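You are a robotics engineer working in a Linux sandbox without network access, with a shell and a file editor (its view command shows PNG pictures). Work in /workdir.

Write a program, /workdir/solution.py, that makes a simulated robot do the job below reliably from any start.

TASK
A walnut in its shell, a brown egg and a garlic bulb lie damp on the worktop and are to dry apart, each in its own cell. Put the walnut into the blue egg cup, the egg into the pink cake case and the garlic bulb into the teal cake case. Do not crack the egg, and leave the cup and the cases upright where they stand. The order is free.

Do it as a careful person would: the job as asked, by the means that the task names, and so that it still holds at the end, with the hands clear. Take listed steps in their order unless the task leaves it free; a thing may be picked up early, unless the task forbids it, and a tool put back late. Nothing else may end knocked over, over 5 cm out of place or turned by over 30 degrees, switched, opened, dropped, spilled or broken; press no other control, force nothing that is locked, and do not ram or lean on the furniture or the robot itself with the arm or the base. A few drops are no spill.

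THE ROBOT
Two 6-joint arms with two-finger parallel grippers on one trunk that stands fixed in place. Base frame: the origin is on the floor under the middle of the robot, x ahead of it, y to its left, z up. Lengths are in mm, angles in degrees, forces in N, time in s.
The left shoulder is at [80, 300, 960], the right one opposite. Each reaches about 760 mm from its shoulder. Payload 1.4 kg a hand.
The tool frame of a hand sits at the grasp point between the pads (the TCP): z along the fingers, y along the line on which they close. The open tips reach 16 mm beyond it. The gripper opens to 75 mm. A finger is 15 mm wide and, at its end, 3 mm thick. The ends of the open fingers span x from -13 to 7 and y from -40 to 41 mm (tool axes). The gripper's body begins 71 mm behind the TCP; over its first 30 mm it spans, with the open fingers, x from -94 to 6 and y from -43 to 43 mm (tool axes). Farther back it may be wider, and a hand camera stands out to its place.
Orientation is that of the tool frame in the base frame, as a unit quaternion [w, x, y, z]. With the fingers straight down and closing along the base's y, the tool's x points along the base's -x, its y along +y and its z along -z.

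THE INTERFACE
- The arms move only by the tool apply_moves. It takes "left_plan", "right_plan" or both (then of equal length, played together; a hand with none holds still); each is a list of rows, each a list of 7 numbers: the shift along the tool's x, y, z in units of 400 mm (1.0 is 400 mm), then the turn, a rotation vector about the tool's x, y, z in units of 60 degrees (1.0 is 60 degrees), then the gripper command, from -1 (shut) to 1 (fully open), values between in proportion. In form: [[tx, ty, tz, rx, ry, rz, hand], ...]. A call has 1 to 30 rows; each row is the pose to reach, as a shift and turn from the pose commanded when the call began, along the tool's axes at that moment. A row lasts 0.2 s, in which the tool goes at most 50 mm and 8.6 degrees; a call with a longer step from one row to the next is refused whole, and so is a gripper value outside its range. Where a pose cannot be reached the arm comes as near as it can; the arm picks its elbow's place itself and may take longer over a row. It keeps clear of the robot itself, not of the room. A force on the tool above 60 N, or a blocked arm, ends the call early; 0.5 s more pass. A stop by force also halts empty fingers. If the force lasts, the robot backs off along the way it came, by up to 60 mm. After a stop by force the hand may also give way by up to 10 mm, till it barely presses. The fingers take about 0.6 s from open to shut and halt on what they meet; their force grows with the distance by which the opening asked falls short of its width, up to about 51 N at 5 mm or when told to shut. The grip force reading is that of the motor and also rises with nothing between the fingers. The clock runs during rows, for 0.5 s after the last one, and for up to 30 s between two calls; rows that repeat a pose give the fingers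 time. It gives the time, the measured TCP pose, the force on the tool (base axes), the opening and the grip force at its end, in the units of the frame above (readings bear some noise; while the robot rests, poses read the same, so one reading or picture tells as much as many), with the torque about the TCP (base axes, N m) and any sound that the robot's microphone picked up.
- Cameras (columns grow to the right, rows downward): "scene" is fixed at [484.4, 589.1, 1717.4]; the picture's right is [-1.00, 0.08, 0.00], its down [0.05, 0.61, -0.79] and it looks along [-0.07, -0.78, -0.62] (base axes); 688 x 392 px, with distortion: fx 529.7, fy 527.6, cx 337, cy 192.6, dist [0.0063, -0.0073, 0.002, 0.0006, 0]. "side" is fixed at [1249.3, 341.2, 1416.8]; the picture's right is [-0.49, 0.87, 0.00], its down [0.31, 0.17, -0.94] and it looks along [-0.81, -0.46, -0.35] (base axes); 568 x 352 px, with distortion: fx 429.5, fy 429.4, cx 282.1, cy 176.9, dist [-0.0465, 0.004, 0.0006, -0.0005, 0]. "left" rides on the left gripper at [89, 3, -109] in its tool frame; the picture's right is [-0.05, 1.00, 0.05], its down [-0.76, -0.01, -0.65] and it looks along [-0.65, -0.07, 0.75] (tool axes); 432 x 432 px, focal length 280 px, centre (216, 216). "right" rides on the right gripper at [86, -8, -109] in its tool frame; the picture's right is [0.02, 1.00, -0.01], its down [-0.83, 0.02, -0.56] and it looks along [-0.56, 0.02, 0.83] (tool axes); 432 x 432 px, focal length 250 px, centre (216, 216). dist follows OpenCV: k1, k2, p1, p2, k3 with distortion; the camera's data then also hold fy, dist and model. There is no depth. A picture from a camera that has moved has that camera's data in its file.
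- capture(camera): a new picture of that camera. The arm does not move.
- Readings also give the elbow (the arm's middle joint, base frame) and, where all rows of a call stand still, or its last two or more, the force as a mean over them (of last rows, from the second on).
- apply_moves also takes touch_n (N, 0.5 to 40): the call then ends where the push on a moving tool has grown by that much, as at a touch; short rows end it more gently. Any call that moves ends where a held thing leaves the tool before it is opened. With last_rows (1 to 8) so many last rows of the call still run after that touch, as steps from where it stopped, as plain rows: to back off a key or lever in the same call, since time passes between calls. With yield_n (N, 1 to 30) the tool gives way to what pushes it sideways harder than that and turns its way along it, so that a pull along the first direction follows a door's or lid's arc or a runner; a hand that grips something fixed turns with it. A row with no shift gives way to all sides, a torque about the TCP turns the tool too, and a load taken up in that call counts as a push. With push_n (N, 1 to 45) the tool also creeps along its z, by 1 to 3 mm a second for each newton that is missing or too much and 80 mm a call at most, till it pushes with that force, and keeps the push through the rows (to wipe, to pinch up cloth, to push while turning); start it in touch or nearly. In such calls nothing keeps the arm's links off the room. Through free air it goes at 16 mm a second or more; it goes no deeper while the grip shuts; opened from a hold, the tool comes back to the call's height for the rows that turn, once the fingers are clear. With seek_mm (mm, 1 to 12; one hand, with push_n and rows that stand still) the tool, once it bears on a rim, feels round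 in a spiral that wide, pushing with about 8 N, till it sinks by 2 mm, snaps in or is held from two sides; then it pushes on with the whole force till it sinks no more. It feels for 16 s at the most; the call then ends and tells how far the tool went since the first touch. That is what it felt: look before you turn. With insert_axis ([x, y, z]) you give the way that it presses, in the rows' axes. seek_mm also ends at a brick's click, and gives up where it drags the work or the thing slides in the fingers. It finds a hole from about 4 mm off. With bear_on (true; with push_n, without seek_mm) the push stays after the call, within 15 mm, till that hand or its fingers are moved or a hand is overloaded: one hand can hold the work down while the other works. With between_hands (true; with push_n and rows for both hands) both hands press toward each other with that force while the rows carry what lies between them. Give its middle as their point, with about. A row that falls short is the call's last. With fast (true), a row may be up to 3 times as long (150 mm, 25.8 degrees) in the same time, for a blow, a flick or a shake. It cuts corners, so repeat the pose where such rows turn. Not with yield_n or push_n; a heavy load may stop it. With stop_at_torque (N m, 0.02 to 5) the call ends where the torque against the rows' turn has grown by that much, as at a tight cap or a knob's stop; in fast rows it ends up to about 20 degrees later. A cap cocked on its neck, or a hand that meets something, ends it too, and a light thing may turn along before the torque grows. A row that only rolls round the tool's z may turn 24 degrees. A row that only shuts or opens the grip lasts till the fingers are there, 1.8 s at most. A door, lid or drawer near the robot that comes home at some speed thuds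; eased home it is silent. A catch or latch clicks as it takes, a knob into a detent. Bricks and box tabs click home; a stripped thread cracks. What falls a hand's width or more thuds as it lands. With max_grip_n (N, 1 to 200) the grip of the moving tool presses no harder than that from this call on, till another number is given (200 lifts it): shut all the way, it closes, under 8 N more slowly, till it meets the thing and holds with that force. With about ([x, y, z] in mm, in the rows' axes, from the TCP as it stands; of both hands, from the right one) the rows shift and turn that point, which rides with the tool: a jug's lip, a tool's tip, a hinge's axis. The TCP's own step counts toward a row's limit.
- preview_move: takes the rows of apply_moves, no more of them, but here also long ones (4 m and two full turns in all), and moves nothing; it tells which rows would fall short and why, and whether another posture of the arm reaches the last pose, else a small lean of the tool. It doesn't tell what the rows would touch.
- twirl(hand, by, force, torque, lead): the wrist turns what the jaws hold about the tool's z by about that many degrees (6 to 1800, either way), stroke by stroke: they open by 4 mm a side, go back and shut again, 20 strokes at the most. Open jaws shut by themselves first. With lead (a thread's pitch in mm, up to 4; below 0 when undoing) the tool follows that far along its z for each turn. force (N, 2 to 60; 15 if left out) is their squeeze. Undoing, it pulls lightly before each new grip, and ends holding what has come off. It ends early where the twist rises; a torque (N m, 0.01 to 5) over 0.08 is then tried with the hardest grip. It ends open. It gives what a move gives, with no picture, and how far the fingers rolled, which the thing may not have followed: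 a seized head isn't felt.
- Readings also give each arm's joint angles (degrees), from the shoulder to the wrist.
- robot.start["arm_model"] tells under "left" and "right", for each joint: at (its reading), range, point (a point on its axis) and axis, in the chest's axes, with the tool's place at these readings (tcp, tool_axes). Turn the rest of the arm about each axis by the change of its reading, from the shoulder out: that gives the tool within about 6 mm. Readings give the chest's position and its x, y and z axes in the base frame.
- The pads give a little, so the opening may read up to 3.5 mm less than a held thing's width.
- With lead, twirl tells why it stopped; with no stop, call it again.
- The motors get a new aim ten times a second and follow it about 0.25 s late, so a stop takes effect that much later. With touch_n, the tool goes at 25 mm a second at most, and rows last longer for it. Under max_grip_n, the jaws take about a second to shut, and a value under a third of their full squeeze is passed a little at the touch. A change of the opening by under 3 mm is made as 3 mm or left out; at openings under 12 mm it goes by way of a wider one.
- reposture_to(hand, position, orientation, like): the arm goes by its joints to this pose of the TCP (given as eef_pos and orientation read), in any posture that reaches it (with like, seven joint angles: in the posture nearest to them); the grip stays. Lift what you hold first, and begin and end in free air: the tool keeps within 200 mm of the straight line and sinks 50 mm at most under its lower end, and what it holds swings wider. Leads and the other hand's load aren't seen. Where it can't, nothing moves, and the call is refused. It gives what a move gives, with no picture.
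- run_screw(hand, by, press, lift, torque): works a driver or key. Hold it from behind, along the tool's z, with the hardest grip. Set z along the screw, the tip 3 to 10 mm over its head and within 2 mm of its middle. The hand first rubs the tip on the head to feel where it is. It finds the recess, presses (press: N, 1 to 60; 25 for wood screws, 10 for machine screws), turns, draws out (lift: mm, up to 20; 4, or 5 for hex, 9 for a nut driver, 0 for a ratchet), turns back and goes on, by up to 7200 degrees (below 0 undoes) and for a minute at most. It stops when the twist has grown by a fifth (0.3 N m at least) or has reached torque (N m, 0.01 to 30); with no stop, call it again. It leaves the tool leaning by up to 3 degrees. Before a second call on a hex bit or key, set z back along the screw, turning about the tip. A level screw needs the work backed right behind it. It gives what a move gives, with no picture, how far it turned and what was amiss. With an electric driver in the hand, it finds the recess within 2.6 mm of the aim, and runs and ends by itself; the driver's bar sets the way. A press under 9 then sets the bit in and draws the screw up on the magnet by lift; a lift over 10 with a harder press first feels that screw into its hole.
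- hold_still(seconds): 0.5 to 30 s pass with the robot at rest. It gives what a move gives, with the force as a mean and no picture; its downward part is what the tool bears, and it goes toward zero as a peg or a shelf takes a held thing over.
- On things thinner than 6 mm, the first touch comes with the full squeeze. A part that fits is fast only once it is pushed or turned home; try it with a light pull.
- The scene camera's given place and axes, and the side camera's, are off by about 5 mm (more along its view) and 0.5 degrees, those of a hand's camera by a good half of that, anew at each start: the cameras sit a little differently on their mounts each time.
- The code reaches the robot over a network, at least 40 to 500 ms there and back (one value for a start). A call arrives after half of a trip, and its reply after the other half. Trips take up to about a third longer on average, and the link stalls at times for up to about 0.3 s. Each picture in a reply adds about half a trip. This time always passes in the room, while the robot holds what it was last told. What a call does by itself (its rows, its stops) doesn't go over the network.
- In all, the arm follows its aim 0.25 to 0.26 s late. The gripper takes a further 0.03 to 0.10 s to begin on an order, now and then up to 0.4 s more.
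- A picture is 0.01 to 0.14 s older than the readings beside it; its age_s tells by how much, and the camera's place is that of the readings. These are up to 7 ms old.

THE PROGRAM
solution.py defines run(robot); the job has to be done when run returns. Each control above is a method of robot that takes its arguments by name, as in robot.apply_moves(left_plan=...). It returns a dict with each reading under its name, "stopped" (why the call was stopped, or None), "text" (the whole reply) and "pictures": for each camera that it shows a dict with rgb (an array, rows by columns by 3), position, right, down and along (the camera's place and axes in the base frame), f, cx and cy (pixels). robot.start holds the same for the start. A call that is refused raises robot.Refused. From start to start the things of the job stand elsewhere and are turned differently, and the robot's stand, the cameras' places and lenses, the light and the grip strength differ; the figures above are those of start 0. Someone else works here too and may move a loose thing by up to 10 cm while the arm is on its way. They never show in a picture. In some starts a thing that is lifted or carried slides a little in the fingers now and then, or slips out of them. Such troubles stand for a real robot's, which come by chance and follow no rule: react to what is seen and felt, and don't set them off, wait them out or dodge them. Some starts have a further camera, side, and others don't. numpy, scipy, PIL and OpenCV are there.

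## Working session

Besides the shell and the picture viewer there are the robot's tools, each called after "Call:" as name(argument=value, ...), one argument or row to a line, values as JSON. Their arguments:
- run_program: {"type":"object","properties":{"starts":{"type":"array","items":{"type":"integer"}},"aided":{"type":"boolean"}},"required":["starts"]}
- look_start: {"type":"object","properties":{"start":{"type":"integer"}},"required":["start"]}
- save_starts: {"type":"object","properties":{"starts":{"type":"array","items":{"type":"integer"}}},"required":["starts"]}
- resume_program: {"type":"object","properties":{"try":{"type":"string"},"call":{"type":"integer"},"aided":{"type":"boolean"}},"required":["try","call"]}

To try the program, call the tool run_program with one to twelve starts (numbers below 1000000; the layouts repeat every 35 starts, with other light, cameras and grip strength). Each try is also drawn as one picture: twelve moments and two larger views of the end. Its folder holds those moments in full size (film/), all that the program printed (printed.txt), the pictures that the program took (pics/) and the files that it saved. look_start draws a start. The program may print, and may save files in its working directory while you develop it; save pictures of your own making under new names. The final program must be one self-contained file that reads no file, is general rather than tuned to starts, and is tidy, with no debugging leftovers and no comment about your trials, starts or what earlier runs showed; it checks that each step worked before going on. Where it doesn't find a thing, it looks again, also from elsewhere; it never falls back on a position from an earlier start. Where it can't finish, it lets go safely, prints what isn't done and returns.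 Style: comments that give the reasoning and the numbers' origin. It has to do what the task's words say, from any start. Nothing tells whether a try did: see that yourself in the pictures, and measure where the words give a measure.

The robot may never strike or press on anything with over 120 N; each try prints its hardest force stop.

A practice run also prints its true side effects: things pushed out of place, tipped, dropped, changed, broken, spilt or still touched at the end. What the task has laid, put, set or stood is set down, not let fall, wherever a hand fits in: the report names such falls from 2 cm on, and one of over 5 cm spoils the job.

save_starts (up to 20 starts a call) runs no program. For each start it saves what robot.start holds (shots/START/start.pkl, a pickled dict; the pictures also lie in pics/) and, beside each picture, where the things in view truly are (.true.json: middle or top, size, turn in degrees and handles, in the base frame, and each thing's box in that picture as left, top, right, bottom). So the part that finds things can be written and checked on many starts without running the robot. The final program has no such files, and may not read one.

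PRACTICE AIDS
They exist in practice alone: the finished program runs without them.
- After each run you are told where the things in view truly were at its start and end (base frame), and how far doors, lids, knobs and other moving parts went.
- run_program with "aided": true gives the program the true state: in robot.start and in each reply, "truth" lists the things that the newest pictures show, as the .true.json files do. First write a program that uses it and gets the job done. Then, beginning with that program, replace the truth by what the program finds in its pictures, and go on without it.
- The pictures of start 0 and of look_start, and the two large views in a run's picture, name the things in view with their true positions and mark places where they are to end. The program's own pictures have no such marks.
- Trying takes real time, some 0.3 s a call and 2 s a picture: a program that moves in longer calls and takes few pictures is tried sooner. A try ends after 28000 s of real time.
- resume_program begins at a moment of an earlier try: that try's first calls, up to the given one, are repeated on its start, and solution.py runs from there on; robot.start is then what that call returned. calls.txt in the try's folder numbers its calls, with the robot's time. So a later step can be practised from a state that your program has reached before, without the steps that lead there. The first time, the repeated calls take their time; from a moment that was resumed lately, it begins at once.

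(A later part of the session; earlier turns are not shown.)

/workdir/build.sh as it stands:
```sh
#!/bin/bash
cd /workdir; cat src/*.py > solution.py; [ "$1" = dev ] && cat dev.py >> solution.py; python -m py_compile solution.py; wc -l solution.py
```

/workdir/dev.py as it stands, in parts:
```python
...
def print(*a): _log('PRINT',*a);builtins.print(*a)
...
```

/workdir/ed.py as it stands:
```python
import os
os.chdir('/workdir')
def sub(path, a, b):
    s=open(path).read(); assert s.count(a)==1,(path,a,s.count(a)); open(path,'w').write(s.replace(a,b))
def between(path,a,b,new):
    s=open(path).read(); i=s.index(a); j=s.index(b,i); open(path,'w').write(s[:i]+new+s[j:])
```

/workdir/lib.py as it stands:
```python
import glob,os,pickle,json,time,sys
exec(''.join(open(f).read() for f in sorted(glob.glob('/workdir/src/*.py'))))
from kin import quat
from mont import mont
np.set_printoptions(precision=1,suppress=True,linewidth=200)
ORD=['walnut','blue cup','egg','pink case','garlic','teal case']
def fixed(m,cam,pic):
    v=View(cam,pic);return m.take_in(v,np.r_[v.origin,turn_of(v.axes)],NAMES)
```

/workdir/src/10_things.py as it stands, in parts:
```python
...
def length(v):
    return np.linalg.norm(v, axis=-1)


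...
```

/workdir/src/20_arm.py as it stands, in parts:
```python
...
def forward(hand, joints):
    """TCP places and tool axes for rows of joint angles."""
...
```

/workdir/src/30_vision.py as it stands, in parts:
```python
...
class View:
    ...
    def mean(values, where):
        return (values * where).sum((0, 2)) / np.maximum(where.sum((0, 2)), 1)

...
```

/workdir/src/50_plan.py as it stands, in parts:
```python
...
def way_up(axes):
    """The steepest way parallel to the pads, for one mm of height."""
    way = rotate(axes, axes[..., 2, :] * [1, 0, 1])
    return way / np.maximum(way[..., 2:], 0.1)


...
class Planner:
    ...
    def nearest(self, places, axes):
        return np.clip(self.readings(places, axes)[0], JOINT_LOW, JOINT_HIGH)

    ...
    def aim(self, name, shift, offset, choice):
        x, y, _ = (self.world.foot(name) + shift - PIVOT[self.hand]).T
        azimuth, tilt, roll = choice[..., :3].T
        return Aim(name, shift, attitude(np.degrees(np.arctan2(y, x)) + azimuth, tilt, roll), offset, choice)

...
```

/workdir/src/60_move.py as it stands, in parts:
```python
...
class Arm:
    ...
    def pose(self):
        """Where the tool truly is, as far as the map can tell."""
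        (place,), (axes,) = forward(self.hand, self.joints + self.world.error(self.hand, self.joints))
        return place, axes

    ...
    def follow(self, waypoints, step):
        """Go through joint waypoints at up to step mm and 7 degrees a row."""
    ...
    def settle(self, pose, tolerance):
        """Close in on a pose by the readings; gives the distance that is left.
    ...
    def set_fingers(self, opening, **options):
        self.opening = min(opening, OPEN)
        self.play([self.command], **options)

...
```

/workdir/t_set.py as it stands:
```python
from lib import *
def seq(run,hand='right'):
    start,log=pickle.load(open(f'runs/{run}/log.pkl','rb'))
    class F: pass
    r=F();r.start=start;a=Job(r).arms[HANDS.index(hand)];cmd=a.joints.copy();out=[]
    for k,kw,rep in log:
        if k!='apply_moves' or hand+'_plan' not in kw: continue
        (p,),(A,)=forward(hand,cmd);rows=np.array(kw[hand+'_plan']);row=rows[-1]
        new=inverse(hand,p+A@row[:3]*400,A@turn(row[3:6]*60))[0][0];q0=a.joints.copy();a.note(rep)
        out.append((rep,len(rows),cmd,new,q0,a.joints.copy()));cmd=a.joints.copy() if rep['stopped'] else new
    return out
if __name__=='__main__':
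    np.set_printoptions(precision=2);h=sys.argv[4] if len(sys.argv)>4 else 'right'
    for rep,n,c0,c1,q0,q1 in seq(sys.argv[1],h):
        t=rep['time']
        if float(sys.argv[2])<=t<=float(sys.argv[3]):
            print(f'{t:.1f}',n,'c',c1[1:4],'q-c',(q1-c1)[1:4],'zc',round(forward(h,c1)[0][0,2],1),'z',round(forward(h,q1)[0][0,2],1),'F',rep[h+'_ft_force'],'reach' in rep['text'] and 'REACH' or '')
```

```bash
cd /workdir && cat > t_dip.py <<'EOF'
from t_set import *
np.set_printoptions(precision=2);n=0
S=seq('018_start66')
for i,(rep,k,c0,c1,q0,q1) in enumerate(S):
    z=lambda q:round(forward('right',q)[0][0,2]-1060,1)
    if k==1 and z(q1)<-6 and z(q0)>-3 and n<7:
        n+=1
        for rep,k,c0,c1,q0,q1 in S[i-1:i+1]: print(k,'q',q1[1:4].round(),'dc',(c1-c0)[1:4],'lag0',(q0-c0)[1:4],'lag1',(q1-c1)[1:4],'zc',z(c1),'z',z(q1))
        print()
S=S+seq('018_start101')
A=np.array([np.r_[c1-c0,q0-c0,q1-c1,k] for rep,k,c0,c1,q0,q1 in S])
for j in (1,2,3):
    print('joint',j)
    u=A[:,6+j]-A[:,j] # lag if stuck
    for a,b in zip(e:=[-99,-8,-4,-2,-1.2,-.7,-.3,0,.3,.7,1.2,2,4,8,99],e[1:]):
        m=(u>=a)&(u<b)
        if m.sum()>2: print(f'  {u[m].mean():.2f}:{A[m,12+j].mean():.2f}±{A[m,12+j].std():.2f}({m.sum()})',end='')
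    print()
EOF
python t_dip.py
```

```text
1 q [37. 37. 74.] dc [ 0.66  0.   -0.  ] lag0 [-0.71  0.55 -0.32] lag1 [-0.64  0.03 -0.06] zc -0.7 z 4.4
1 q [37. 42. 72.] dc [-2.52  5.28 -3.39] lag0 [-0.64  0.03 -0.06] lag1 [ 1.1  -0.46  0.77] zc -3.6 z -11.2

1 q [38. 36. 75.] dc [ 0.8 -0.   0. ] lag0 [-0.9   1.04 -0.45] lag1 [-1.1   1.38 -0.8 ] zc 0.7 z 3.6
1 q [38. 39. 73.] dc [-2.26  4.74 -3.08] lag0 [-1.1   1.38 -0.8 ] lag1 [ 0.66 -0.21  0.35] zc -1.6 z -6.4

joint 1
  -13.57:-0.75±1.14(73)  -6.84:-0.43±1.20(15)  -2.52:-1.12±0.72(33)  -1.57:-0.76±0.55(76)  -0.92:-0.27±0.79(55)  -0.52:-0.11±0.67(48)  -0.17:0.16±0.76(23)  0.14:0.24±0.68(33)  0.48:0.64±0.68(50)  0.96:1.07±0.85(41)  1.57:1.16±0.87(63)  2.79:2.14±1.01(42)  5.44:1.85±1.31(14)  15.18:0.95±0.53(74)
joint 2
  -18.41:-1.14±1.63(87)  -5.59:-2.89±3.36(44)  -2.91:-2.07±2.28(69)  -1.61:-1.42±1.91(46)  -0.93:-0.56±1.97(25)  -0.47:-0.37±1.74(27)  -0.15:-0.09±1.71(24)  0.16:-0.30±1.83(20)  0.46:-0.52±1.87(30)  0.96:-0.04±1.93(39)  1.57:0.54±1.78(59)  2.76:0.94±1.56(72)  5.43:0.43±2.41(11)  18.53:0.79±2.19(87)
joint 3
  -13.03:-0.38±1.02(29)  -5.46:-0.72±0.92(26)  -3.03:-0.64±1.28(43)  -1.57:-0.63±0.76(53)  -0.95:-0.25±1.01(54)  -0.50:-0.19±0.81(57)  -0.15:0.07±1.10(47)  0.13:0.33±0.90(53)  0.52:0.20±1.23(32)  0.98:0.80±0.90(56)  1.57:0.92±1.15(58)  2.78:1.42±1.35(74)  5.38:1.36±1.32(36)  17.54:0.66±0.36(22)
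```

```bash
cd /workdir && cat > t_dip.py <<'EOF'
from t_set import *
np.set_printoptions(precision=1)
for run in sys.argv[1:]:
  S=seq(run)[2:];z=lambda q:int(round(forward('right',q)[0][0,2]-1060));G=[];prev=1
  for s in S:
    if s[1]>2 and prev<=2: G.append([])
    prev=s[1];G[-1].append(s)
  for g in G[1::3]:
    print(round(g[-1][5][2]),' '.join(f"{z(s[5])}({z(s[3])}){'*' if abs(s[3]-s[2])[2]>.05 else ''}" for s in g[1:]),(g[1][5]-g[1][3])[1:4])
EOF
python t_dip.py 018_start66 018_start101
```

```text
23 -11(-17)* -18(-21) -19(-23) -20(-25) [-0.6  0.2 -0.5]
23 -10(-9)* -12(-11) -7(-12) -16(-17) -18(-16) -12(-13) [-1.3  2.8 -1.5]
25 -11(-16)* -17(-20) -17(-22) -23(-25) -17(-23) -34(-26) -18(-17) -27(-20) -15(-15) -20(-19) 0(6)* -10(-16)* -19(-20) -24(-21) -12(-19) -28(-25) -26(-20) -15(-16) -19(-21) [-1.8  2.9 -1.9]
26 -10(-14)* -18(-17) -10(-15) -25(-17) -12(-10) -22(-14) -15(-12) -15(-15) -26(-17) -13(-12) -22(-16) -17(-13) [-1.4  2.  -1.4]
24 -11(-16)* -12(-20) -22(-23) -16(-20) -22(-23) [-1.   1.1 -0.7]
26 -14(-17)* -14(-19) -19(-24) -22(-27) [-1.5  2.6 -1.5]
24 -5(-11)* -6(-15) -20(-18) -17(-12) -14(-8) -4(-10)* -20(-19)* -23(-17) -20(-13) -21(-11) -10(-7) -10(-11) -22(-16)* -1(6)* -4(-11)* -11(-17) -14(-20) -14(-22) -22(-24) -24(-20) -22(-15) -12(-12) -15(-16) [-2.3  3.8 -2.6]
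24 -12(-17)* -17(-22) -18(-26) -24(-29) -22(-27) [-1.3  1.5 -1. ]
25 -13(-17)* -15(-20) -20(-24) -26(-25) -24(-23) [-2.2  3.6 -2.1]
25 -13(-18)* -17(-21) -20(-25) -21(-27) [-2.8  4.5 -2.5]
68 12(10)* 12(7) 7(4) 4(-1) 1(-3) [-0.4  0.2  0. ]
38 13(10)* 9(6) 5(0) 2(-4) [-1.3  1.8 -1.3]
36 10(10)* 7(3) -2(-3) 2(-1) -1(-3) [-1.   1.8 -1. ]
22 -14(-17)* -15(-19) -21(-24) [-2.2  3.7 -1.9]
23 -11(-9)* -8(-11) -13(-15) [ 1.5 -2.5  1.1]
22 -12(-16)* -19(-19) -23(-21) -19(-19) -15(-20) -28(-24) -20(-19) [ 0.1 -0.9  0.2]
24 -9(-14)* -16(-17) -15(-19) -29(-22) -14(-14) -18(-17) [-1.6  2.3 -1.7]
20 -12(-16)* -16(-20) -18(-23) -19(-25) -22(-27) [-0.5  0.3 -0.2]
22 -12(-17)* -21(-21) -16(-19) -18(-23) -32(-26) -24(-19) [-0.1 -0.6  0. ]
25 -13(-17)* -15(-20) -20(-24) -21(-25) [-1.2  1.5 -0.7]
17 -7(-11)* -12(-14) -12(-18) -14(-20) -19(-22) -15(-21) [-0.3  0.1 -0.3]
18 -15(-17)* -16(-23) -29(-27) -16(-23) -33(-27) -21(-19) [ 0.6 -1.5  0.4]
22 -13(-17)* -18(-20) -17(-22) -38(-25) -21(-14) [-0.5  0.3 -0.3]
20 -13(-18)* -26(-21) -9(-15) -18(-22) -20(-25) -24(-27) -27(-27) -26(-24) -22(-22) -30(-22) -26(-17) -15(-16) -23(-21) [ 2.2 -5.3  2.7]
67 12(10)* 9(7) 3(0) 3(-2) 0(-3) [-0.3  0.1 -0.2]
36 12(10)* 9(7) 4(1) 0(-2) [ 0.  -0.4 -0.1]
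34 12(10)* 11(6) 5(4) 3(1) -6(-2) -1(2) [-0.5  0.5 -0.5]
```

```bash
cd /workdir && python - <<'EOF'
from ed import *
V='src/60_move.py'
between(V,'    def settle(','    def back_off','''    def settle(self, pose, tolerance):
        """Close in on a pose by the readings; gives the distance that is left.

        Friction leaves the tool up to 10 mm to either side of a command, so
        each step covers only 70 % of the way. Each joint that moves adds its
        scatter, so as few move as will do while the tool is within 3 degrees.
        """
        place, axes = pose
        few = np.eye(6)[[0, 1, 3]]
        for count in range(10):
            end, allowed = self.plan.nearest(place, axes)[0], tolerance + 0.25 * count
            read, told, goal = forward(self.hand, [self.joints, self.command, end])[0]
            if read[2] > max(told[2] + 18, goal[2]):
                # So far above its command it bears on something, with some 5 N: press no harder.
                end = self.plan.nearest(place + (read[2] - goal[2]) * way_up(axes), axes)[0]
                goal = forward(self.hand, end)[0][0]
            levers = forward(self.hand, self.joints + few)[0] - read
            angles = np.linalg.lstsq(levers.T, goal - read, rcond=None)[0]
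            step = angles * (np.abs(angles) * length(levers) > allowed / 2) @ few
            askew = end - self.joints - step
            if max(abs(askew[1:4].sum()), *np.abs(askew[4:])) > 3:
                step = end - self.joints
            elif length(goal - read) < allowed:
                break
            self.follow([self.command + 0.7 * step], 14)
        return length(self.pose()[0] - place)

''')
J='src/70_job.py'
between(J,'        if left > 3:','        if left > 12','''        while left > 3.5 and arm.opening > aim.width + 8:
            # A rolled hand stands on its lower finger, and sinks as that draws in.
            arm.set_fingers(arm.opening - 4.5)
            left = arm.settle(aim.pose(world), 1.5)
''')
EOF
./build.sh dev
```

```text
1419 solution.py
```

Call:
run_program(
  starts=[66,101,136,86,13,15,17,18,19,20],
  aided=true,
)

```text
start 66: the program ran to its end; ended at 332 s after 276 calls; force stops 0; side effects: none; picture: runs/019_start66/film.png
truly, at the start (base frame, mm): walnut middle [768.0, -69.0, 932.0], turned 34.0 degrees; egg cup middle [465.0, 86.0, 942.0], turned -171.0 degrees; egg middle [586.0, -250.0, 938.0], turned -122.0 degrees; silicone cake case middle [456.0, -205.0, 933.0], turned -63.0 degrees; garlic middle [485.0, -404.0, 937.0], turned -117.0 degrees; silicone cake case middle [601.0, -443.0, 933.0], turned 140.0 degrees; dishwasher start button middle [312.0, -405.0, 779.0], slid to -0.0 (shut 0.0, open 2.0); dishwasher program dial middle [317.0, -155.0, 785.0], turned to 0.0 degrees (shut 0.0, open 240.0); checked tea towel middle [382.0, 211.0, 607.0], its own corners [[389.0, 308.0, 361.0], [384.0, 115.0, 354.0], [383.0, 106.0, 537.0], [394.0, 305.0, 536.0]], 4% lying open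; right sink cupboard door middle [459.0, 319.0, 509.0], turned to 0.0 degrees (shut 0.0, open 80.0); dishwasher door middle [358.0, -243.0, 475.0], turned to -0.0 degrees (shut 0.0, open 88.0)
truly, at the end (base frame, mm): walnut middle [818.0, -47.0, 933.0], turned 40.0 degrees; egg cup middle [465.0, 86.0, 942.0], turned -171.0 degrees; egg middle [460.0, -207.0, 949.0], turned -145.0 degrees; silicone cake case middle [460.0, -207.0, 933.0], turned -55.0 degrees; garlic middle [599.0, -443.0, 941.0], turned -120.0 degrees; silicone cake case middle [601.0, -443.0, 933.0], turned 140.0 degrees; dishwasher start button middle [312.0, -405.0, 779.0], slid to -0.0 (shut 0.0, open 2.0); dishwasher program dial middle [317.0, -155.0, 785.0], turned to 0.0 degrees (shut 0.0, open 240.0); dishwasher power button middle [331.0, -56.0, 779.0], slid to -0.0 (shut 0.0, open 2.0); checked tea towel middle [382.0, 211.0, 607.0], its own corners [[389.0, 308.0, 361.0], [384.0, 115.0, 354.0], [383.0, 106.0, 537.0], [394.0, 305.0, 536.0]], 4% lying open
truly, parts that move: dishwasher start button slides from 0 (shut) to 2 (open) mm: -0 at the start, -0 to -0 on the way, -0 at the end; dishwasher program dial turns from 0 (shut) to 240 (open) degrees: 0 at the start, 0 to 0 on the way, 0 at the end; right sink cupboard door turns from 0 (shut) to 80 (open) degrees: 0 at the start, 0 to 0 on the way, 0 at the end; dishwasher door turns from 0 (shut) to 88 (open) degrees: -0 at the start, -0 to -0 on the way, -0 at the end; dishwasher power button slides from 0 (shut) to 2 (open) mm: -0 at the start, -0 to -0 on the way, -0 at the end
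Setback: the right arm stopped: stopped in row 1 (right hand): the held thing left the tool; the commanded pose is now the measured one.
Setback: the right arm stopped: stopped in row 1 (right hand): the held thing left the tool; the commanded pose is now the measured one.
Setback: the fingers shut to 0 mm on the walnut, not to 30.
Setback: the fingers shut to 0 mm on the walnut, not to 30.
Setback: the hand did not get down to the walnut.
Setback: the hand did not get down to the walnut.
Not done: the walnut is not in the blue cup.

start 101: the program ran to its end; ended at 239 s after 249 calls; force stops 0; side effects: none; picture: runs/019_start101/film.png
truly, at the start (base frame, mm): walnut middle [768.0, -69.0, 932.0], turned 34.0 degrees; egg cup middle [465.0, 86.0, 942.0], turned -171.0 degrees; egg middle [586.0, -250.0, 938.0], turned -122.0 degrees; silicone cake case middle [456.0, -205.0, 933.0], turned -63.0 degrees; garlic middle [485.0, -404.0, 937.0], turned -117.0 degrees; silicone cake case middle [601.0, -443.0, 933.0], turned 140.0 degrees; dishwasher start button middle [312.0, -405.0, 779.0], slid to -0.0 (shut 0.0, open 2.0); dishwasher program dial middle [317.0, -155.0, 785.0], turned to 0.0 degrees (shut 0.0, open 240.0); checked tea towel middle [382.0, 211.0, 607.0], its own corners [[389.0, 308.0, 361.0], [384.0, 115.0, 354.0], [383.0, 106.0, 537.0], [394.0, 305.0, 536.0]], 4% lying open; right sink cupboard door middle [459.0, 319.0, 509.0], turned to 0.0 degrees (shut 0.0, open 80.0); dishwasher door middle [358.0, -243.0, 475.0], turned to -0.0 degrees (shut 0.0, open 88.0)
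truly, at the end (base frame, mm): walnut middle [466.0, 87.0, 956.0], turned 25.0 degrees; egg cup middle [465.0, 86.0, 942.0], turned -171.0 degrees; egg middle [456.0, -205.0, 949.0], turned -157.0 degrees; silicone cake case middle [456.0, -205.0, 933.0], turned -63.0 degrees; garlic middle [599.0, -442.0, 941.0], turned -115.0 degrees; silicone cake case middle [601.0, -443.0, 933.0], turned 140.0 degrees; dishwasher start button middle [312.0, -405.0, 779.0], slid to -0.0 (shut 0.0, open 2.0); dishwasher program dial middle [317.0, -155.0, 785.0], turned to 0.0 degrees (shut 0.0, open 240.0); dishwasher power button middle [331.0, -56.0, 779.0], slid to -0.0 (shut 0.0, open 2.0); checked tea towel middle [382.0, 211.0, 607.0], its own corners [[389.0, 308.0, 361.0], [384.0, 115.0, 354.0], [383.0, 106.0, 537.0], [394.0, 305.0, 536.0]], 4% lying open
truly, parts that move: dishwasher start button slides from 0 (shut) to 2 (open) mm: -0 at the start, -0 to -0 on the way, -0 at the end; dishwasher program dial turns from 0 (shut) to 240 (open) degrees: 0 at the start, 0 to 0 on the way, 0 at the end; right sink cupboard door turns from 0 (shut) to 80 (open) degrees: 0 at the start, 0 to 0 on the way, 0 at the end; dishwasher door turns from 0 (shut) to 88 (open) degrees: -0 at the start, -0 to -0 on the way, -0 at the end; dishwasher power button slides from 0 (shut) to 2 (open) mm: -0 at the start, -0 to -0 on the way, -0 at the end
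Setback: the egg moved as the hand came down.
Setback: the egg moved as the hand came down.
Setback: the egg moved as the hand came down.

start 136: the program ran to its end; ended at 187 s after 172 calls; force stops 0; side effects: none; picture: runs/019_start136/film.png
truly, at the start (base frame, mm): walnut middle [768.0, -69.0, 932.0], turned 34.0 degrees; egg cup middle [465.0, 86.0, 942.0], turned -171.0 degrees; egg middle [586.0, -250.0, 938.0], turned -122.0 degrees; silicone cake case middle [456.0, -205.0, 933.0], turned -63.0 degrees; garlic middle [485.0, -404.0, 937.0], turned -117.0 degrees; silicone cake case middle [601.0, -443.0, 933.0], turned 140.0 degrees; dishwasher start button middle [312.0, -405.0, 779.0], slid to -0.0 (shut 0.0, open 2.0); dishwasher program dial middle [317.0, -155.0, 785.0], turned to 0.0 degrees (shut 0.0, open 240.0); checked tea towel middle [382.0, 211.0, 607.0], its own corners [[389.0, 308.0, 361.0], [384.0, 115.0, 354.0], [383.0, 106.0, 537.0], [394.0, 305.0, 536.0]], 4% lying open; right sink cupboard door middle [459.0, 319.0, 509.0], turned to 0.0 degrees (shut 0.0, open 80.0); dishwasher door middle [358.0, -243.0, 475.0], turned to -0.0 degrees (shut 0.0, open 88.0)
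truly, at the end (base frame, mm): walnut middle [467.0, 87.0, 955.0], turned 27.0 degrees; egg cup middle [466.0, 86.0, 942.0], turned -171.0 degrees; egg middle [453.0, -204.0, 949.0], turned -166.0 degrees; silicone cake case middle [453.0, -204.0, 933.0], turned -71.0 degrees; garlic middle [601.0, -443.0, 941.0], turned -120.0 degrees; silicone cake case middle [601.0, -443.0, 933.0], turned 140.0 degrees; dishwasher start button middle [312.0, -405.0, 779.0], slid to -0.0 (shut 0.0, open 2.0); dishwasher program dial middle [317.0, -155.0, 785.0], turned to 0.0 degrees (shut 0.0, open 240.0); dishwasher power button middle [331.0, -56.0, 779.0], slid to -0.0 (shut 0.0, open 2.0); checked tea towel middle [382.0, 211.0, 607.0], its own corners [[389.0, 308.0, 361.0], [384.0, 115.0, 354.0], [383.0, 106.0, 537.0], [394.0, 305.0, 536.0]], 4% lying open
truly, parts that move: dishwasher start button slides from 0 (shut) to 2 (open) mm: -0 at the start, -0 to -0 on the way, -0 at the end; dishwasher program dial turns from 0 (shut) to 240 (open) degrees: 0 at the start, 0 to 0 on the way, 0 at the end; right sink cupboard door turns from 0 (shut) to 80 (open) degrees: 0 at the start, 0 to 0 on the way, 0 at the end; dishwasher door turns from 0 (shut) to 88 (open) degrees: -0 at the start, -0 to -0 on the way, -0 at the end; dishwasher power button slides from 0 (shut) to 2 (open) mm: -0 at the start, -0 to -0 on the way, -0 at the end

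start 86: the program ran to its end; ended at 408 s after 306 calls; force stops 0; side effects: egg broken; picture: runs/019_start86/film.png
truly, at the start (base frame, mm): walnut middle [796.0, -49.0, 915.0], turned 3.0 degrees; egg cup middle [736.0, 15.0, 924.0], turned 175.0 degrees; egg middle [716.0, -125.0, 921.0], turned -41.0 degrees; silicone cake case middle [538.0, -129.0, 916.0], turned -150.0 degrees; garlic middle [586.0, -316.0, 920.0], turned -136.0 degrees; silicone cake case middle [789.0, -308.0, 916.0], turned 178.0 degrees; dishwasher start button middle [424.0, -383.0, 763.0], slid to -0.0 (shut 0.0, open 2.0); dishwasher program dial middle [411.0, -133.0, 769.0], turned to 0.0 degrees (shut 0.0, open 240.0); checked tea towel middle [450.0, 237.0, 591.0], its own corners [[451.0, 334.0, 345.0], [459.0, 141.0, 337.0], [459.0, 133.0, 521.0], [456.0, 331.0, 519.0]], 4% lying open; right sink cupboard door middle [519.0, 350.0, 492.0], turned to 0.0 degrees (shut 0.0, open 80.0); dishwasher door middle [459.0, -217.0, 459.0], turned to -0.0 degrees (shut 0.0, open 88.0)
truly, at the end (base frame, mm): walnut middle [812.0, -52.0, 915.0], turned 0.0 degrees; egg cup middle [736.0, 15.0, 924.0], turned 175.0 degrees; egg middle [13586.0, -364571.0, -59991.0], turned -6.0 degrees; silicone cake case middle [546.0, -129.0, 916.0], turned -127.0 degrees; garlic middle [785.0, -306.0, 924.0], turned -105.0 degrees; silicone cake case middle [788.0, -307.0, 916.0], turned 180.0 degrees; dishwasher start button middle [424.0, -383.0, 763.0], slid to -0.0 (shut 0.0, open 2.0); dishwasher program dial middle [411.0, -133.0, 769.0], turned to 0.0 degrees (shut 0.0, open 240.0); dishwasher power button middle [418.0, -33.0, 763.0], slid to -0.0 (shut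 0.0, open 2.0)
truly, parts that move: dishwasher start button slides from 0 (shut) to 2 (open) mm: -0 at the start, -0 to -0 on the way, -0 at the end; dishwasher program dial turns from 0 (shut) to 240 (open) degrees: 0 at the start, 0 to 0 on the way, 0 at the end; right sink cupboard door turns from 0 (shut) to 80 (open) degrees: 0 at the start, 0 to 0 on the way, 0 at the end; dishwasher door turns from 0 (shut) to 88 (open) degrees: -0 at the start, -0 to -0 on the way, -0 at the end; dishwasher power button slides from 0 (shut) to 2 (open) mm: -0 at the start, -0 to -0 on the way, -0 at the end
Setback: the fingers shut to 0 mm on the walnut, not to 30.
Setback: the right arm stopped: stopped in row 1 (right hand): the held thing left the tool; the commanded pose is now the measured one.
Setback: the egg is not seen in the pink case.
Setback: there is no room for the hand at the walnut.
Setback: the pink case was not where it was expected.
Setback: the fingers shut to 0 mm on the walnut, not to 29.
Setback: the pink case was not where it was expected.
Setback: the walnut is beyond the right arm's reach.
Setback: the pink case was not where it was expected.
Setback: the hand did not get down to the walnut.
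Setback: the pink case was not where it was expected.
Setback: there is no room for the hand at the walnut.
Setback: the pink case was not where it was expected.
Not done: the walnut is not in the blue cup.
Not done: the egg is not in the pink case.

start 13: the program ran to its end; ended at 115 s after 118 calls; force stops 0; side effects: none; picture: runs/019_start13/film.png
truly, at the start (base frame, mm): walnut middle [649.0, -74.0, 918.0], turned 26.0 degrees; egg cup middle [512.0, 87.0, 927.0], turned -130.0 degrees; egg middle [710.0, -234.0, 924.0], turned -8.0 degrees; silicone cake case middle [479.0, -279.0, 918.0], turned 11.0 degrees; garlic middle [551.0, -242.0, 923.0], turned 83.0 degrees; silicone cake case middle [566.0, -370.0, 918.0], turned 41.0 degrees; dishwasher start button middle [327.0, -388.0, 765.0], slid to -0.0 (shut 0.0, open 2.0); dishwasher program dial middle [301.0, -139.0, 771.0], turned to 0.0 degrees (shut 0.0, open 240.0); checked tea towel middle [321.0, 233.0, 593.0], its own corners [[316.0, 329.0, 347.0], [334.0, 138.0, 339.0], [335.0, 129.0, 523.0], [321.0, 327.0, 521.0]], 4% lying open; right sink cupboard door middle [384.0, 349.0, 494.0], turned to 0.0 degrees (shut 0.0, open 80.0); dishwasher door middle [353.0, -220.0, 461.0], turned to -0.0 degrees (shut 0.0, open 88.0)
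truly, at the end (base frame, mm): walnut middle [506.0, 92.0, 940.0], turned 35.0 degrees; egg cup middle [505.0, 91.0, 927.0], turned -148.0 degrees; egg middle [483.0, -280.0, 930.0], turned 10.0 degrees; silicone cake case middle [484.0, -280.0, 918.0], turned 10.0 degrees; garlic middle [566.0, -371.0, 927.0], turned 70.0 degrees; silicone cake case middle [566.0, -370.0, 918.0], turned 41.0 degrees; dishwasher start button middle [327.0, -388.0, 765.0], slid to -0.0 (shut 0.0, open 2.0); dishwasher program dial middle [301.0, -139.0, 771.0], turned to 0.0 degrees (shut 0.0, open 240.0); dishwasher power button middle [303.0, -38.0, 765.0], slid to -0.0 (shut 0.0, open 2.0)
truly, parts that move: dishwasher start button slides from 0 (shut) to 2 (open) mm: -0 at the start, -0 to -0 on the way, -0 at the end; dishwasher program dial turns from 0 (shut) to 240 (open) degrees: 0 at the start, 0 to 0 on the way, 0 at the end; right sink cupboard door turns from 0 (shut) to 80 (open) degrees: 0 at the start, 0 to 0 on the way, 0 at the end; dishwasher door turns from 0 (shut) to 88 (open) degrees: -0 at the start, -0 to -0 on the way, -0 at the end; dishwasher power button slides from 0 (shut) to 2 (open) mm: -0 at the start, -0 to -0 on the way, -0 at the end

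start 15: the program ran to its end; ended at 132 s after 114 calls; force stops 0; side effects: none; picture: runs/019_start15/film.png
truly, at the start (base frame, mm): walnut middle [551.0, 48.0, 933.0], turned 3.0 degrees; egg cup middle [484.0, -23.0, 942.0], turned 9.0 degrees; egg middle [698.0, -132.0, 940.0], turned 33.0 degrees; silicone cake case middle [504.0, -184.0, 934.0], turned -114.0 degrees; garlic middle [403.0, -224.0, 939.0], turned 177.0 degrees; silicone cake case middle [698.0, -357.0, 934.0], turned -59.0 degrees; dishwasher start button middle [274.0, -382.0, 780.0], slid to -0.0 (shut 0.0, open 2.0); dishwasher program dial middle [267.0, -132.0, 786.0], turned to 0.0 degrees (shut 0.0, open 240.0); checked tea towel middle [280.0, 218.0, 609.0], its own corners [[258.0, 313.0, 363.0], [313.0, 129.0, 355.0], [312.0, 117.0, 539.0], [265.0, 310.0, 537.0]], 4% lying open; right sink cupboard door middle [321.0, 342.0, 510.0], turned to 14.4 degrees (shut 0.0, open 80.0); kettle base middle [204.0, -764.0, 931.0], turned -102.0 degrees; dishwasher door middle [313.0, -217.0, 477.0], turned to -0.0 degrees (shut 0.0, open 88.0); kettle middle [197.0, -795.0, 1033.0], turned -102.0 degrees
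truly, at the end (base frame, mm): walnut middle [485.0, -23.0, 954.0], turned -14.0 degrees; egg cup middle [484.0, -23.0, 942.0], turned 10.0 degrees; egg middle [501.0, -188.0, 947.0], turned 6.0 degrees; silicone cake case middle [498.0, -189.0, 934.0], turned -132.0 degrees; garlic middle [703.0, -356.0, 942.0], turned -174.0 degrees; silicone cake case middle [700.0, -356.0, 934.0], turned -61.0 degrees; dishwasher start button middle [274.0, -382.0, 780.0], slid to -0.0 (shut 0.0, open 2.0); dishwasher program dial middle [267.0, -132.0, 786.0], turned to 0.0 degrees (shut 0.0, open 240.0); kettle base middle [204.0, -764.0, 931.0], turned -102.0 degrees; kettle middle [197.0, -795.0, 1033.0], turned -102.0 degrees; checked tea towel middle [280.0, 218.0, 609.0], its own corners [[258.0, 313.0, 363.0], [313.0, 129.0, 355.0], [312.0, 117.0, 539.0], [265.0, 310.0, 537.0]], 4% lying open
truly, parts that move: dishwasher start button slides from 0 (shut) to 2 (open) mm: -0 at the start, -0 to -0 on the way, -0 at the end; dishwasher program dial turns from 0 (shut) to 240 (open) degrees: 0 at the start, 0 to 0 on the way, 0 at the end; right sink cupboard door turns from 0 (shut) to 80 (open) degrees: 14.4 at the start, 14.4 to 14.4 on the way, 14.4 at the end; dishwasher door turns from 0 (shut) to 88 (open) degrees: -0 at the start, -0 to -0 on the way, -0 at the end; kettle lid turns from 0 (shut) to 82 (open) degrees: -0 at the start, -0 to -0 on the way, -0 at the end

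start 17: the program ran to its end; ended at 150 s after 149 calls; force stops 0; side effects: none; picture: runs/019_start17/film.png
truly, at the start (base frame, mm): walnut middle [625.0, 263.0, 923.0], turned 125.0 degrees; egg cup middle [501.0, 369.0, 932.0], turned -56.0 degrees; egg middle [689.0, 299.0, 930.0], turned -164.0 degrees; silicone cake case middle [560.0, 209.0, 925.0], turned 68.0 degrees; garlic middle [674.0, 18.0, 930.0], turned 154.0 degrees; silicone cake case middle [658.0, 158.0, 925.0], turned 110.0 degrees; dishwasher program dial middle [452.0, 76.0, 777.0], turned to 0.0 degrees (shut 0.0, open 240.0); checked tea towel middle [242.0, 384.0, 599.0], its own corners [[180.0, 458.0, 353.0], [311.0, 316.0, 346.0], [317.0, 310.0, 529.0], [186.0, 459.0, 527.0]], 4% lying open; corner cupboard door middle [485.0, -404.0, 498.0], turned to 0.0 degrees (shut 0.0, open 100.0); kettle switch middle [770.0, -533.0, 948.0], turned to 0.0 degrees (shut 0.0, open 14.0)
truly, at the end (base frame, mm): walnut middle [500.0, 368.0, 943.0], turned -120.0 degrees; egg cup middle [500.0, 369.0, 932.0], turned -56.0 degrees; egg middle [560.0, 210.0, 938.0], turned 155.0 degrees; silicone cake case middle [562.0, 208.0, 925.0], turned 73.0 degrees; garlic middle [658.0, 162.0, 932.0], turned 176.0 degrees; silicone cake case middle [659.0, 159.0, 925.0], turned 107.0 degrees; dishwasher program dial middle [452.0, 76.0, 777.0], turned to 0.0 degrees (shut 0.0, open 240.0)
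truly, parts that move: dishwasher program dial turns from 0 (shut) to 240 (open) degrees: 0 at the start, 0 to 0 on the way, 0 at the end; corner cupboard door turns from 0 (shut) to 100 (open) degrees: 0 at the start, 0 to 0 on the way, 0 at the end; kettle switch turns from 0 (shut) to 14 (open) degrees: 0 at the start, 0 to 0 on the way, 0 at the end

start 18: the program ran to its end; ended at 109 s after 112 calls; force stops 0; side effects: none; picture: runs/019_start18/film.png
truly, at the start (base frame, mm): walnut middle [515.0, 138.0, 924.0], turned 40.0 degrees; egg cup middle [431.0, 103.0, 933.0], turned 166.0 degrees; egg middle [660.0, -119.0, 930.0], turned -13.0 degrees; silicone cake case middle [452.0, -35.0, 925.0], turned 32.0 degrees; garlic middle [568.0, -128.0, 929.0], turned -126.0 degrees; silicone cake case middle [560.0, -299.0, 925.0], turned 41.0 degrees; dishwasher start button middle [305.0, -341.0, 771.0], slid to -0.0 (shut 0.0, open 2.0); checked tea towel middle [324.0, 279.0, 599.0], its own corners [[324.0, 375.0, 353.0], [334.0, 183.0, 346.0], [334.0, 174.0, 529.0], [329.0, 373.0, 528.0]], 4% lying open; right sink cupboard door middle [392.0, 392.0, 501.0], turned to 0.0 degrees (shut 0.0, open 80.0); kettle base middle [249.0, -726.0, 921.0], turned -100.0 degrees; dishwasher door middle [338.0, -176.0, 467.0], turned to -0.0 degrees (shut 0.0, open 88.0)
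truly, at the end (base frame, mm): walnut middle [435.0, 104.0, 945.0], turned 10.0 degrees; egg cup middle [432.0, 103.0, 933.0], turned 166.0 degrees; egg middle [456.0, -33.0, 938.0], turned 40.0 degrees; silicone cake case middle [453.0, -34.0, 925.0], turned 36.0 degrees; garlic middle [558.0, -297.0, 932.0], turned -149.0 degrees; silicone cake case middle [560.0, -299.0, 925.0], turned 41.0 degrees; dishwasher start button middle [305.0, -341.0, 771.0], slid to -0.0 (shut 0.0, open 2.0); dishwasher program dial middle [289.0, -92.0, 777.0], turned to 0.0 degrees (shut 0.0, open 240.0); kettle lid middle [249.0, -730.0, 1125.0], turned to -0.0 degrees (shut 0.0, open 82.0); kettle base middle [249.0, -726.0, 921.0], turned -100.0 degrees
truly, parts that move: dishwasher start button slides from 0 (shut) to 2 (open) mm: -0 at the start, -0 to -0 on the way, -0 at the end; right sink cupboard door turns from 0 (shut) to 80 (open) degrees: 0 at the start, 0 to 0 on the way, 0 at the end; dishwasher door turns from 0 (shut) to 88 (open) degrees: -0 at the start, -0 to -0 on the way, -0 at the end; kettle lid turns from 0 (shut) to 82 (open) degrees: -0 at the start, -0 to -0 on the way, -0 at the end; dishwasher program dial turns from 0 (shut) to 240 (open) degrees: 0 at the start, 0 to 0 on the way, 0 at the end

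start 19: the program ran to its end; ended at 207 s after 178 calls; force stops 0; side effects: none; picture: runs/019_start19/film.png
truly, at the start (base frame, mm): walnut middle [641.0, -22.0, 923.0], turned -63.0 degrees; egg cup middle [530.0, 121.0, 932.0], turned -24.0 degrees; egg middle [683.0, -176.0, 929.0], turned -35.0 degrees; silicone cake case middle [483.0, -178.0, 923.0], turned -137.0 degrees; garlic middle [479.0, -303.0, 928.0], turned 125.0 degrees; silicone cake case middle [600.0, -359.0, 923.0], turned 110.0 degrees; dishwasher start button middle [299.0, -369.0, 769.0], slid to -0.0 (shut 0.0, open 2.0); dishwasher program dial middle [300.0, -119.0, 775.0], turned to 0.0 degrees (shut 0.0, open 240.0); checked tea towel middle [360.0, 248.0, 598.0], its own corners [[366.0, 345.0, 352.0], [363.0, 152.0, 344.0], [363.0, 143.0, 528.0], [371.0, 342.0, 526.0]], 4% lying open; right sink cupboard door middle [436.0, 356.0, 499.0], turned to 0.0 degrees (shut 0.0, open 80.0); dishwasher door middle [343.0, -206.0, 466.0], turned to -0.0 degrees (shut 0.0, open 88.0)
truly, at the end (base frame, mm): walnut middle [531.0, 119.0, 946.0], turned -45.0 degrees; egg cup middle [531.0, 120.0, 932.0], turned -23.0 degrees; egg middle [484.0, -177.0, 941.0], turned 17.0 degrees; silicone cake case middle [484.0, -178.0, 923.0], turned -136.0 degrees; garlic middle [601.0, -358.0, 931.0], turned 124.0 degrees; silicone cake case middle [600.0, -360.0, 923.0], turned 110.0 degrees; dishwasher start button middle [299.0, -369.0, 769.0], slid to -0.0 (shut 0.0, open 2.0); dishwasher program dial middle [300.0, -119.0, 775.0], turned to 0.0 degrees (shut 0.0, open 240.0); checked tea towel middle [360.0, 248.0, 598.0], its own corners [[366.0, 345.0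, 352.0], [363.0, 152.0, 344.0], [363.0, 143.0, 528.0], [371.0, 342.0, 526.0]], 4% lying open
truly, parts that move: dishwasher start button slides from 0 (shut) to 2 (open) mm: -0 at the start, -0 to -0 on the way, -0 at the end; dishwasher program dial turns from 0 (shut) to 240 (open) degrees: 0 at the start, 0 to 0 on the way, 0 at the end; right sink cupboard door turns from 0 (shut) to 80 (open) degrees: 0 at the start, 0 to 0 on the way, 0 at the end; dishwasher door turns from 0 (shut) to 88 (open) degrees: -0 at the start, -0 to -0 on the way, -0 at the end

start 20: the program ran to its end; ended at 162 s after 145 calls; force stops 0; side effects: none; picture: runs/019_start20/film.png
truly, at the start (base frame, mm): walnut middle [703.0, 14.0, 927.0], turned -125.0 degrees; egg cup middle [548.0, 38.0, 936.0], turned -150.0 degrees; egg middle [673.0, -212.0, 932.0], turned -64.0 degrees; silicone cake case middle [589.0, -344.0, 927.0], turned 30.0 degrees; garlic middle [484.0, -394.0, 932.0], turned 151.0 degrees; silicone cake case middle [767.0, -370.0, 927.0], turned -14.0 degrees; dishwasher program dial middle [369.0, -194.0, 780.0], turned to 0.0 degrees (shut 0.0, open 240.0); dishwasher start button middle [354.0, -444.0, 774.0], slid to -0.0 (shut 0.0, open 2.0); dishwasher power button middle [388.0, -96.0, 774.0], slid to -0.0 (shut 0.0, open 2.0); checked tea towel middle [450.0, 169.0, 602.0], its own corners [[462.0, 265.0, 356.0], [448.0, 73.0, 349.0], [447.0, 64.0, 532.0], [467.0, 262.0, 530.0]], 4% lying open; right sink cupboard door middle [532.0, 273.0, 503.0], turned to 0.0 degrees (shut 0.0, open 80.0); dishwasher door middle [407.0, -283.0, 470.0], turned to -0.0 degrees (shut 0.0, open 88.0)
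truly, at the end (base frame, mm): walnut middle [548.0, 37.0, 948.0], turned -131.0 degrees; egg cup middle [548.0, 38.0, 936.0], turned -150.0 degrees; egg middle [592.0, -348.0, 941.0], turned -43.0 degrees; silicone cake case middle [589.0, -344.0, 927.0], turned 31.0 degrees; garlic middle [765.0, -369.0, 934.0], turned -177.0 degrees; silicone cake case middle [767.0, -370.0, 927.0], turned -14.0 degrees; dishwasher program dial middle [369.0, -194.0, 780.0], turned to 0.0 degrees (shut 0.0, open 240.0); dishwasher start button middle [354.0, -444.0, 774.0], slid to -0.0 (shut 0.0, open 2.0); dishwasher power button middle [388.0, -96.0, 774.0], slid to -0.0 (shut 0.0, open 2.0)
truly, parts that move: dishwasher program dial turns from 0 (shut) to 240 (open) degrees: 0 at the start, 0 to 0 on the way, 0 at the end; dishwasher start button slides from 0 (shut) to 2 (open) mm: -0 at the start, -0 to -0 on the way, -0 at the end; dishwasher power button slides from 0 (shut) to 2 (open) mm: -0 at the start, -0 to -0 on the way, -0 at the end; right sink cupboard door turns from 0 (shut) to 80 (open) degrees: 0 at the start, 0 to 0 on the way, 0 at the end; dishwasher door turns from 0 (shut) to 88 (open) degrees: -0 at the start, -0 to -0 on the way, -0 at the end
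```

```bash
cd /workdir && ls && ls runs | tail -15 && wc -l src/* && cat lg.sh && cat build.sh
```

```text
V.pkl
__pycache__
build.sh
col.py
dev.py
ds.pkl
ed.py
exp.py
fing.py
fing2.py
glob.pkl
kin.py
kinfit.py
lg.sh
lib.py
meas.pkl
mont.py
obs.pkl
old
per0.py
pics
reach.py
runs
search.py
shots
solution.py
src
start0
steps.pkl
summ.py
t1.py
t_body.py
t_collect.py
t_dip.py
t_dist.py
t_err.py
t_eval.py
t_far.py
t_ff.py
t_fric.py
t_glob.py
t_meas.py
t_mount.py
t_plan.py
t_replay.py
t_scene.py
t_set.py
t_set2.py
t_set3.py
t_vc.py
t_vc2.py
v
vs.py
x_far.py
x_set.py
016_start66
017_start101
017_start66
018_start101
018_start66
019_start101
019_start13
019_start136
019_start15
019_start17
019_start18
019_start19
019_start20
019_start66
019_start86
   79 src/10_things.py
   63 src/20_arm.py
  210 src/30_vision.py
   42 src/35_mount.py
  219 src/40_map.py
  298 src/50_plan.py
  177 src/60_move.py
  247 src/70_job.py
 1335 total
#!/bin/bash
# lg.sh RUN t0 t1
awk -v a=$2 -v b=$3 '$1+0>=a && $1+0<=b' runs/$1/out.txt | grep -v "  path" | sed 's/ q \[.*//; s/table [0-9.]* \[[^]]*\]//; s/array//g; s/  */ /g' | cut -c1-170
#!/bin/bash
cd /workdir; cat src/*.py > solution.py; [ "$1" = dev ] && cat dev.py >> solution.py; python -m py_compile solution.py; wc -l solution.py
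```

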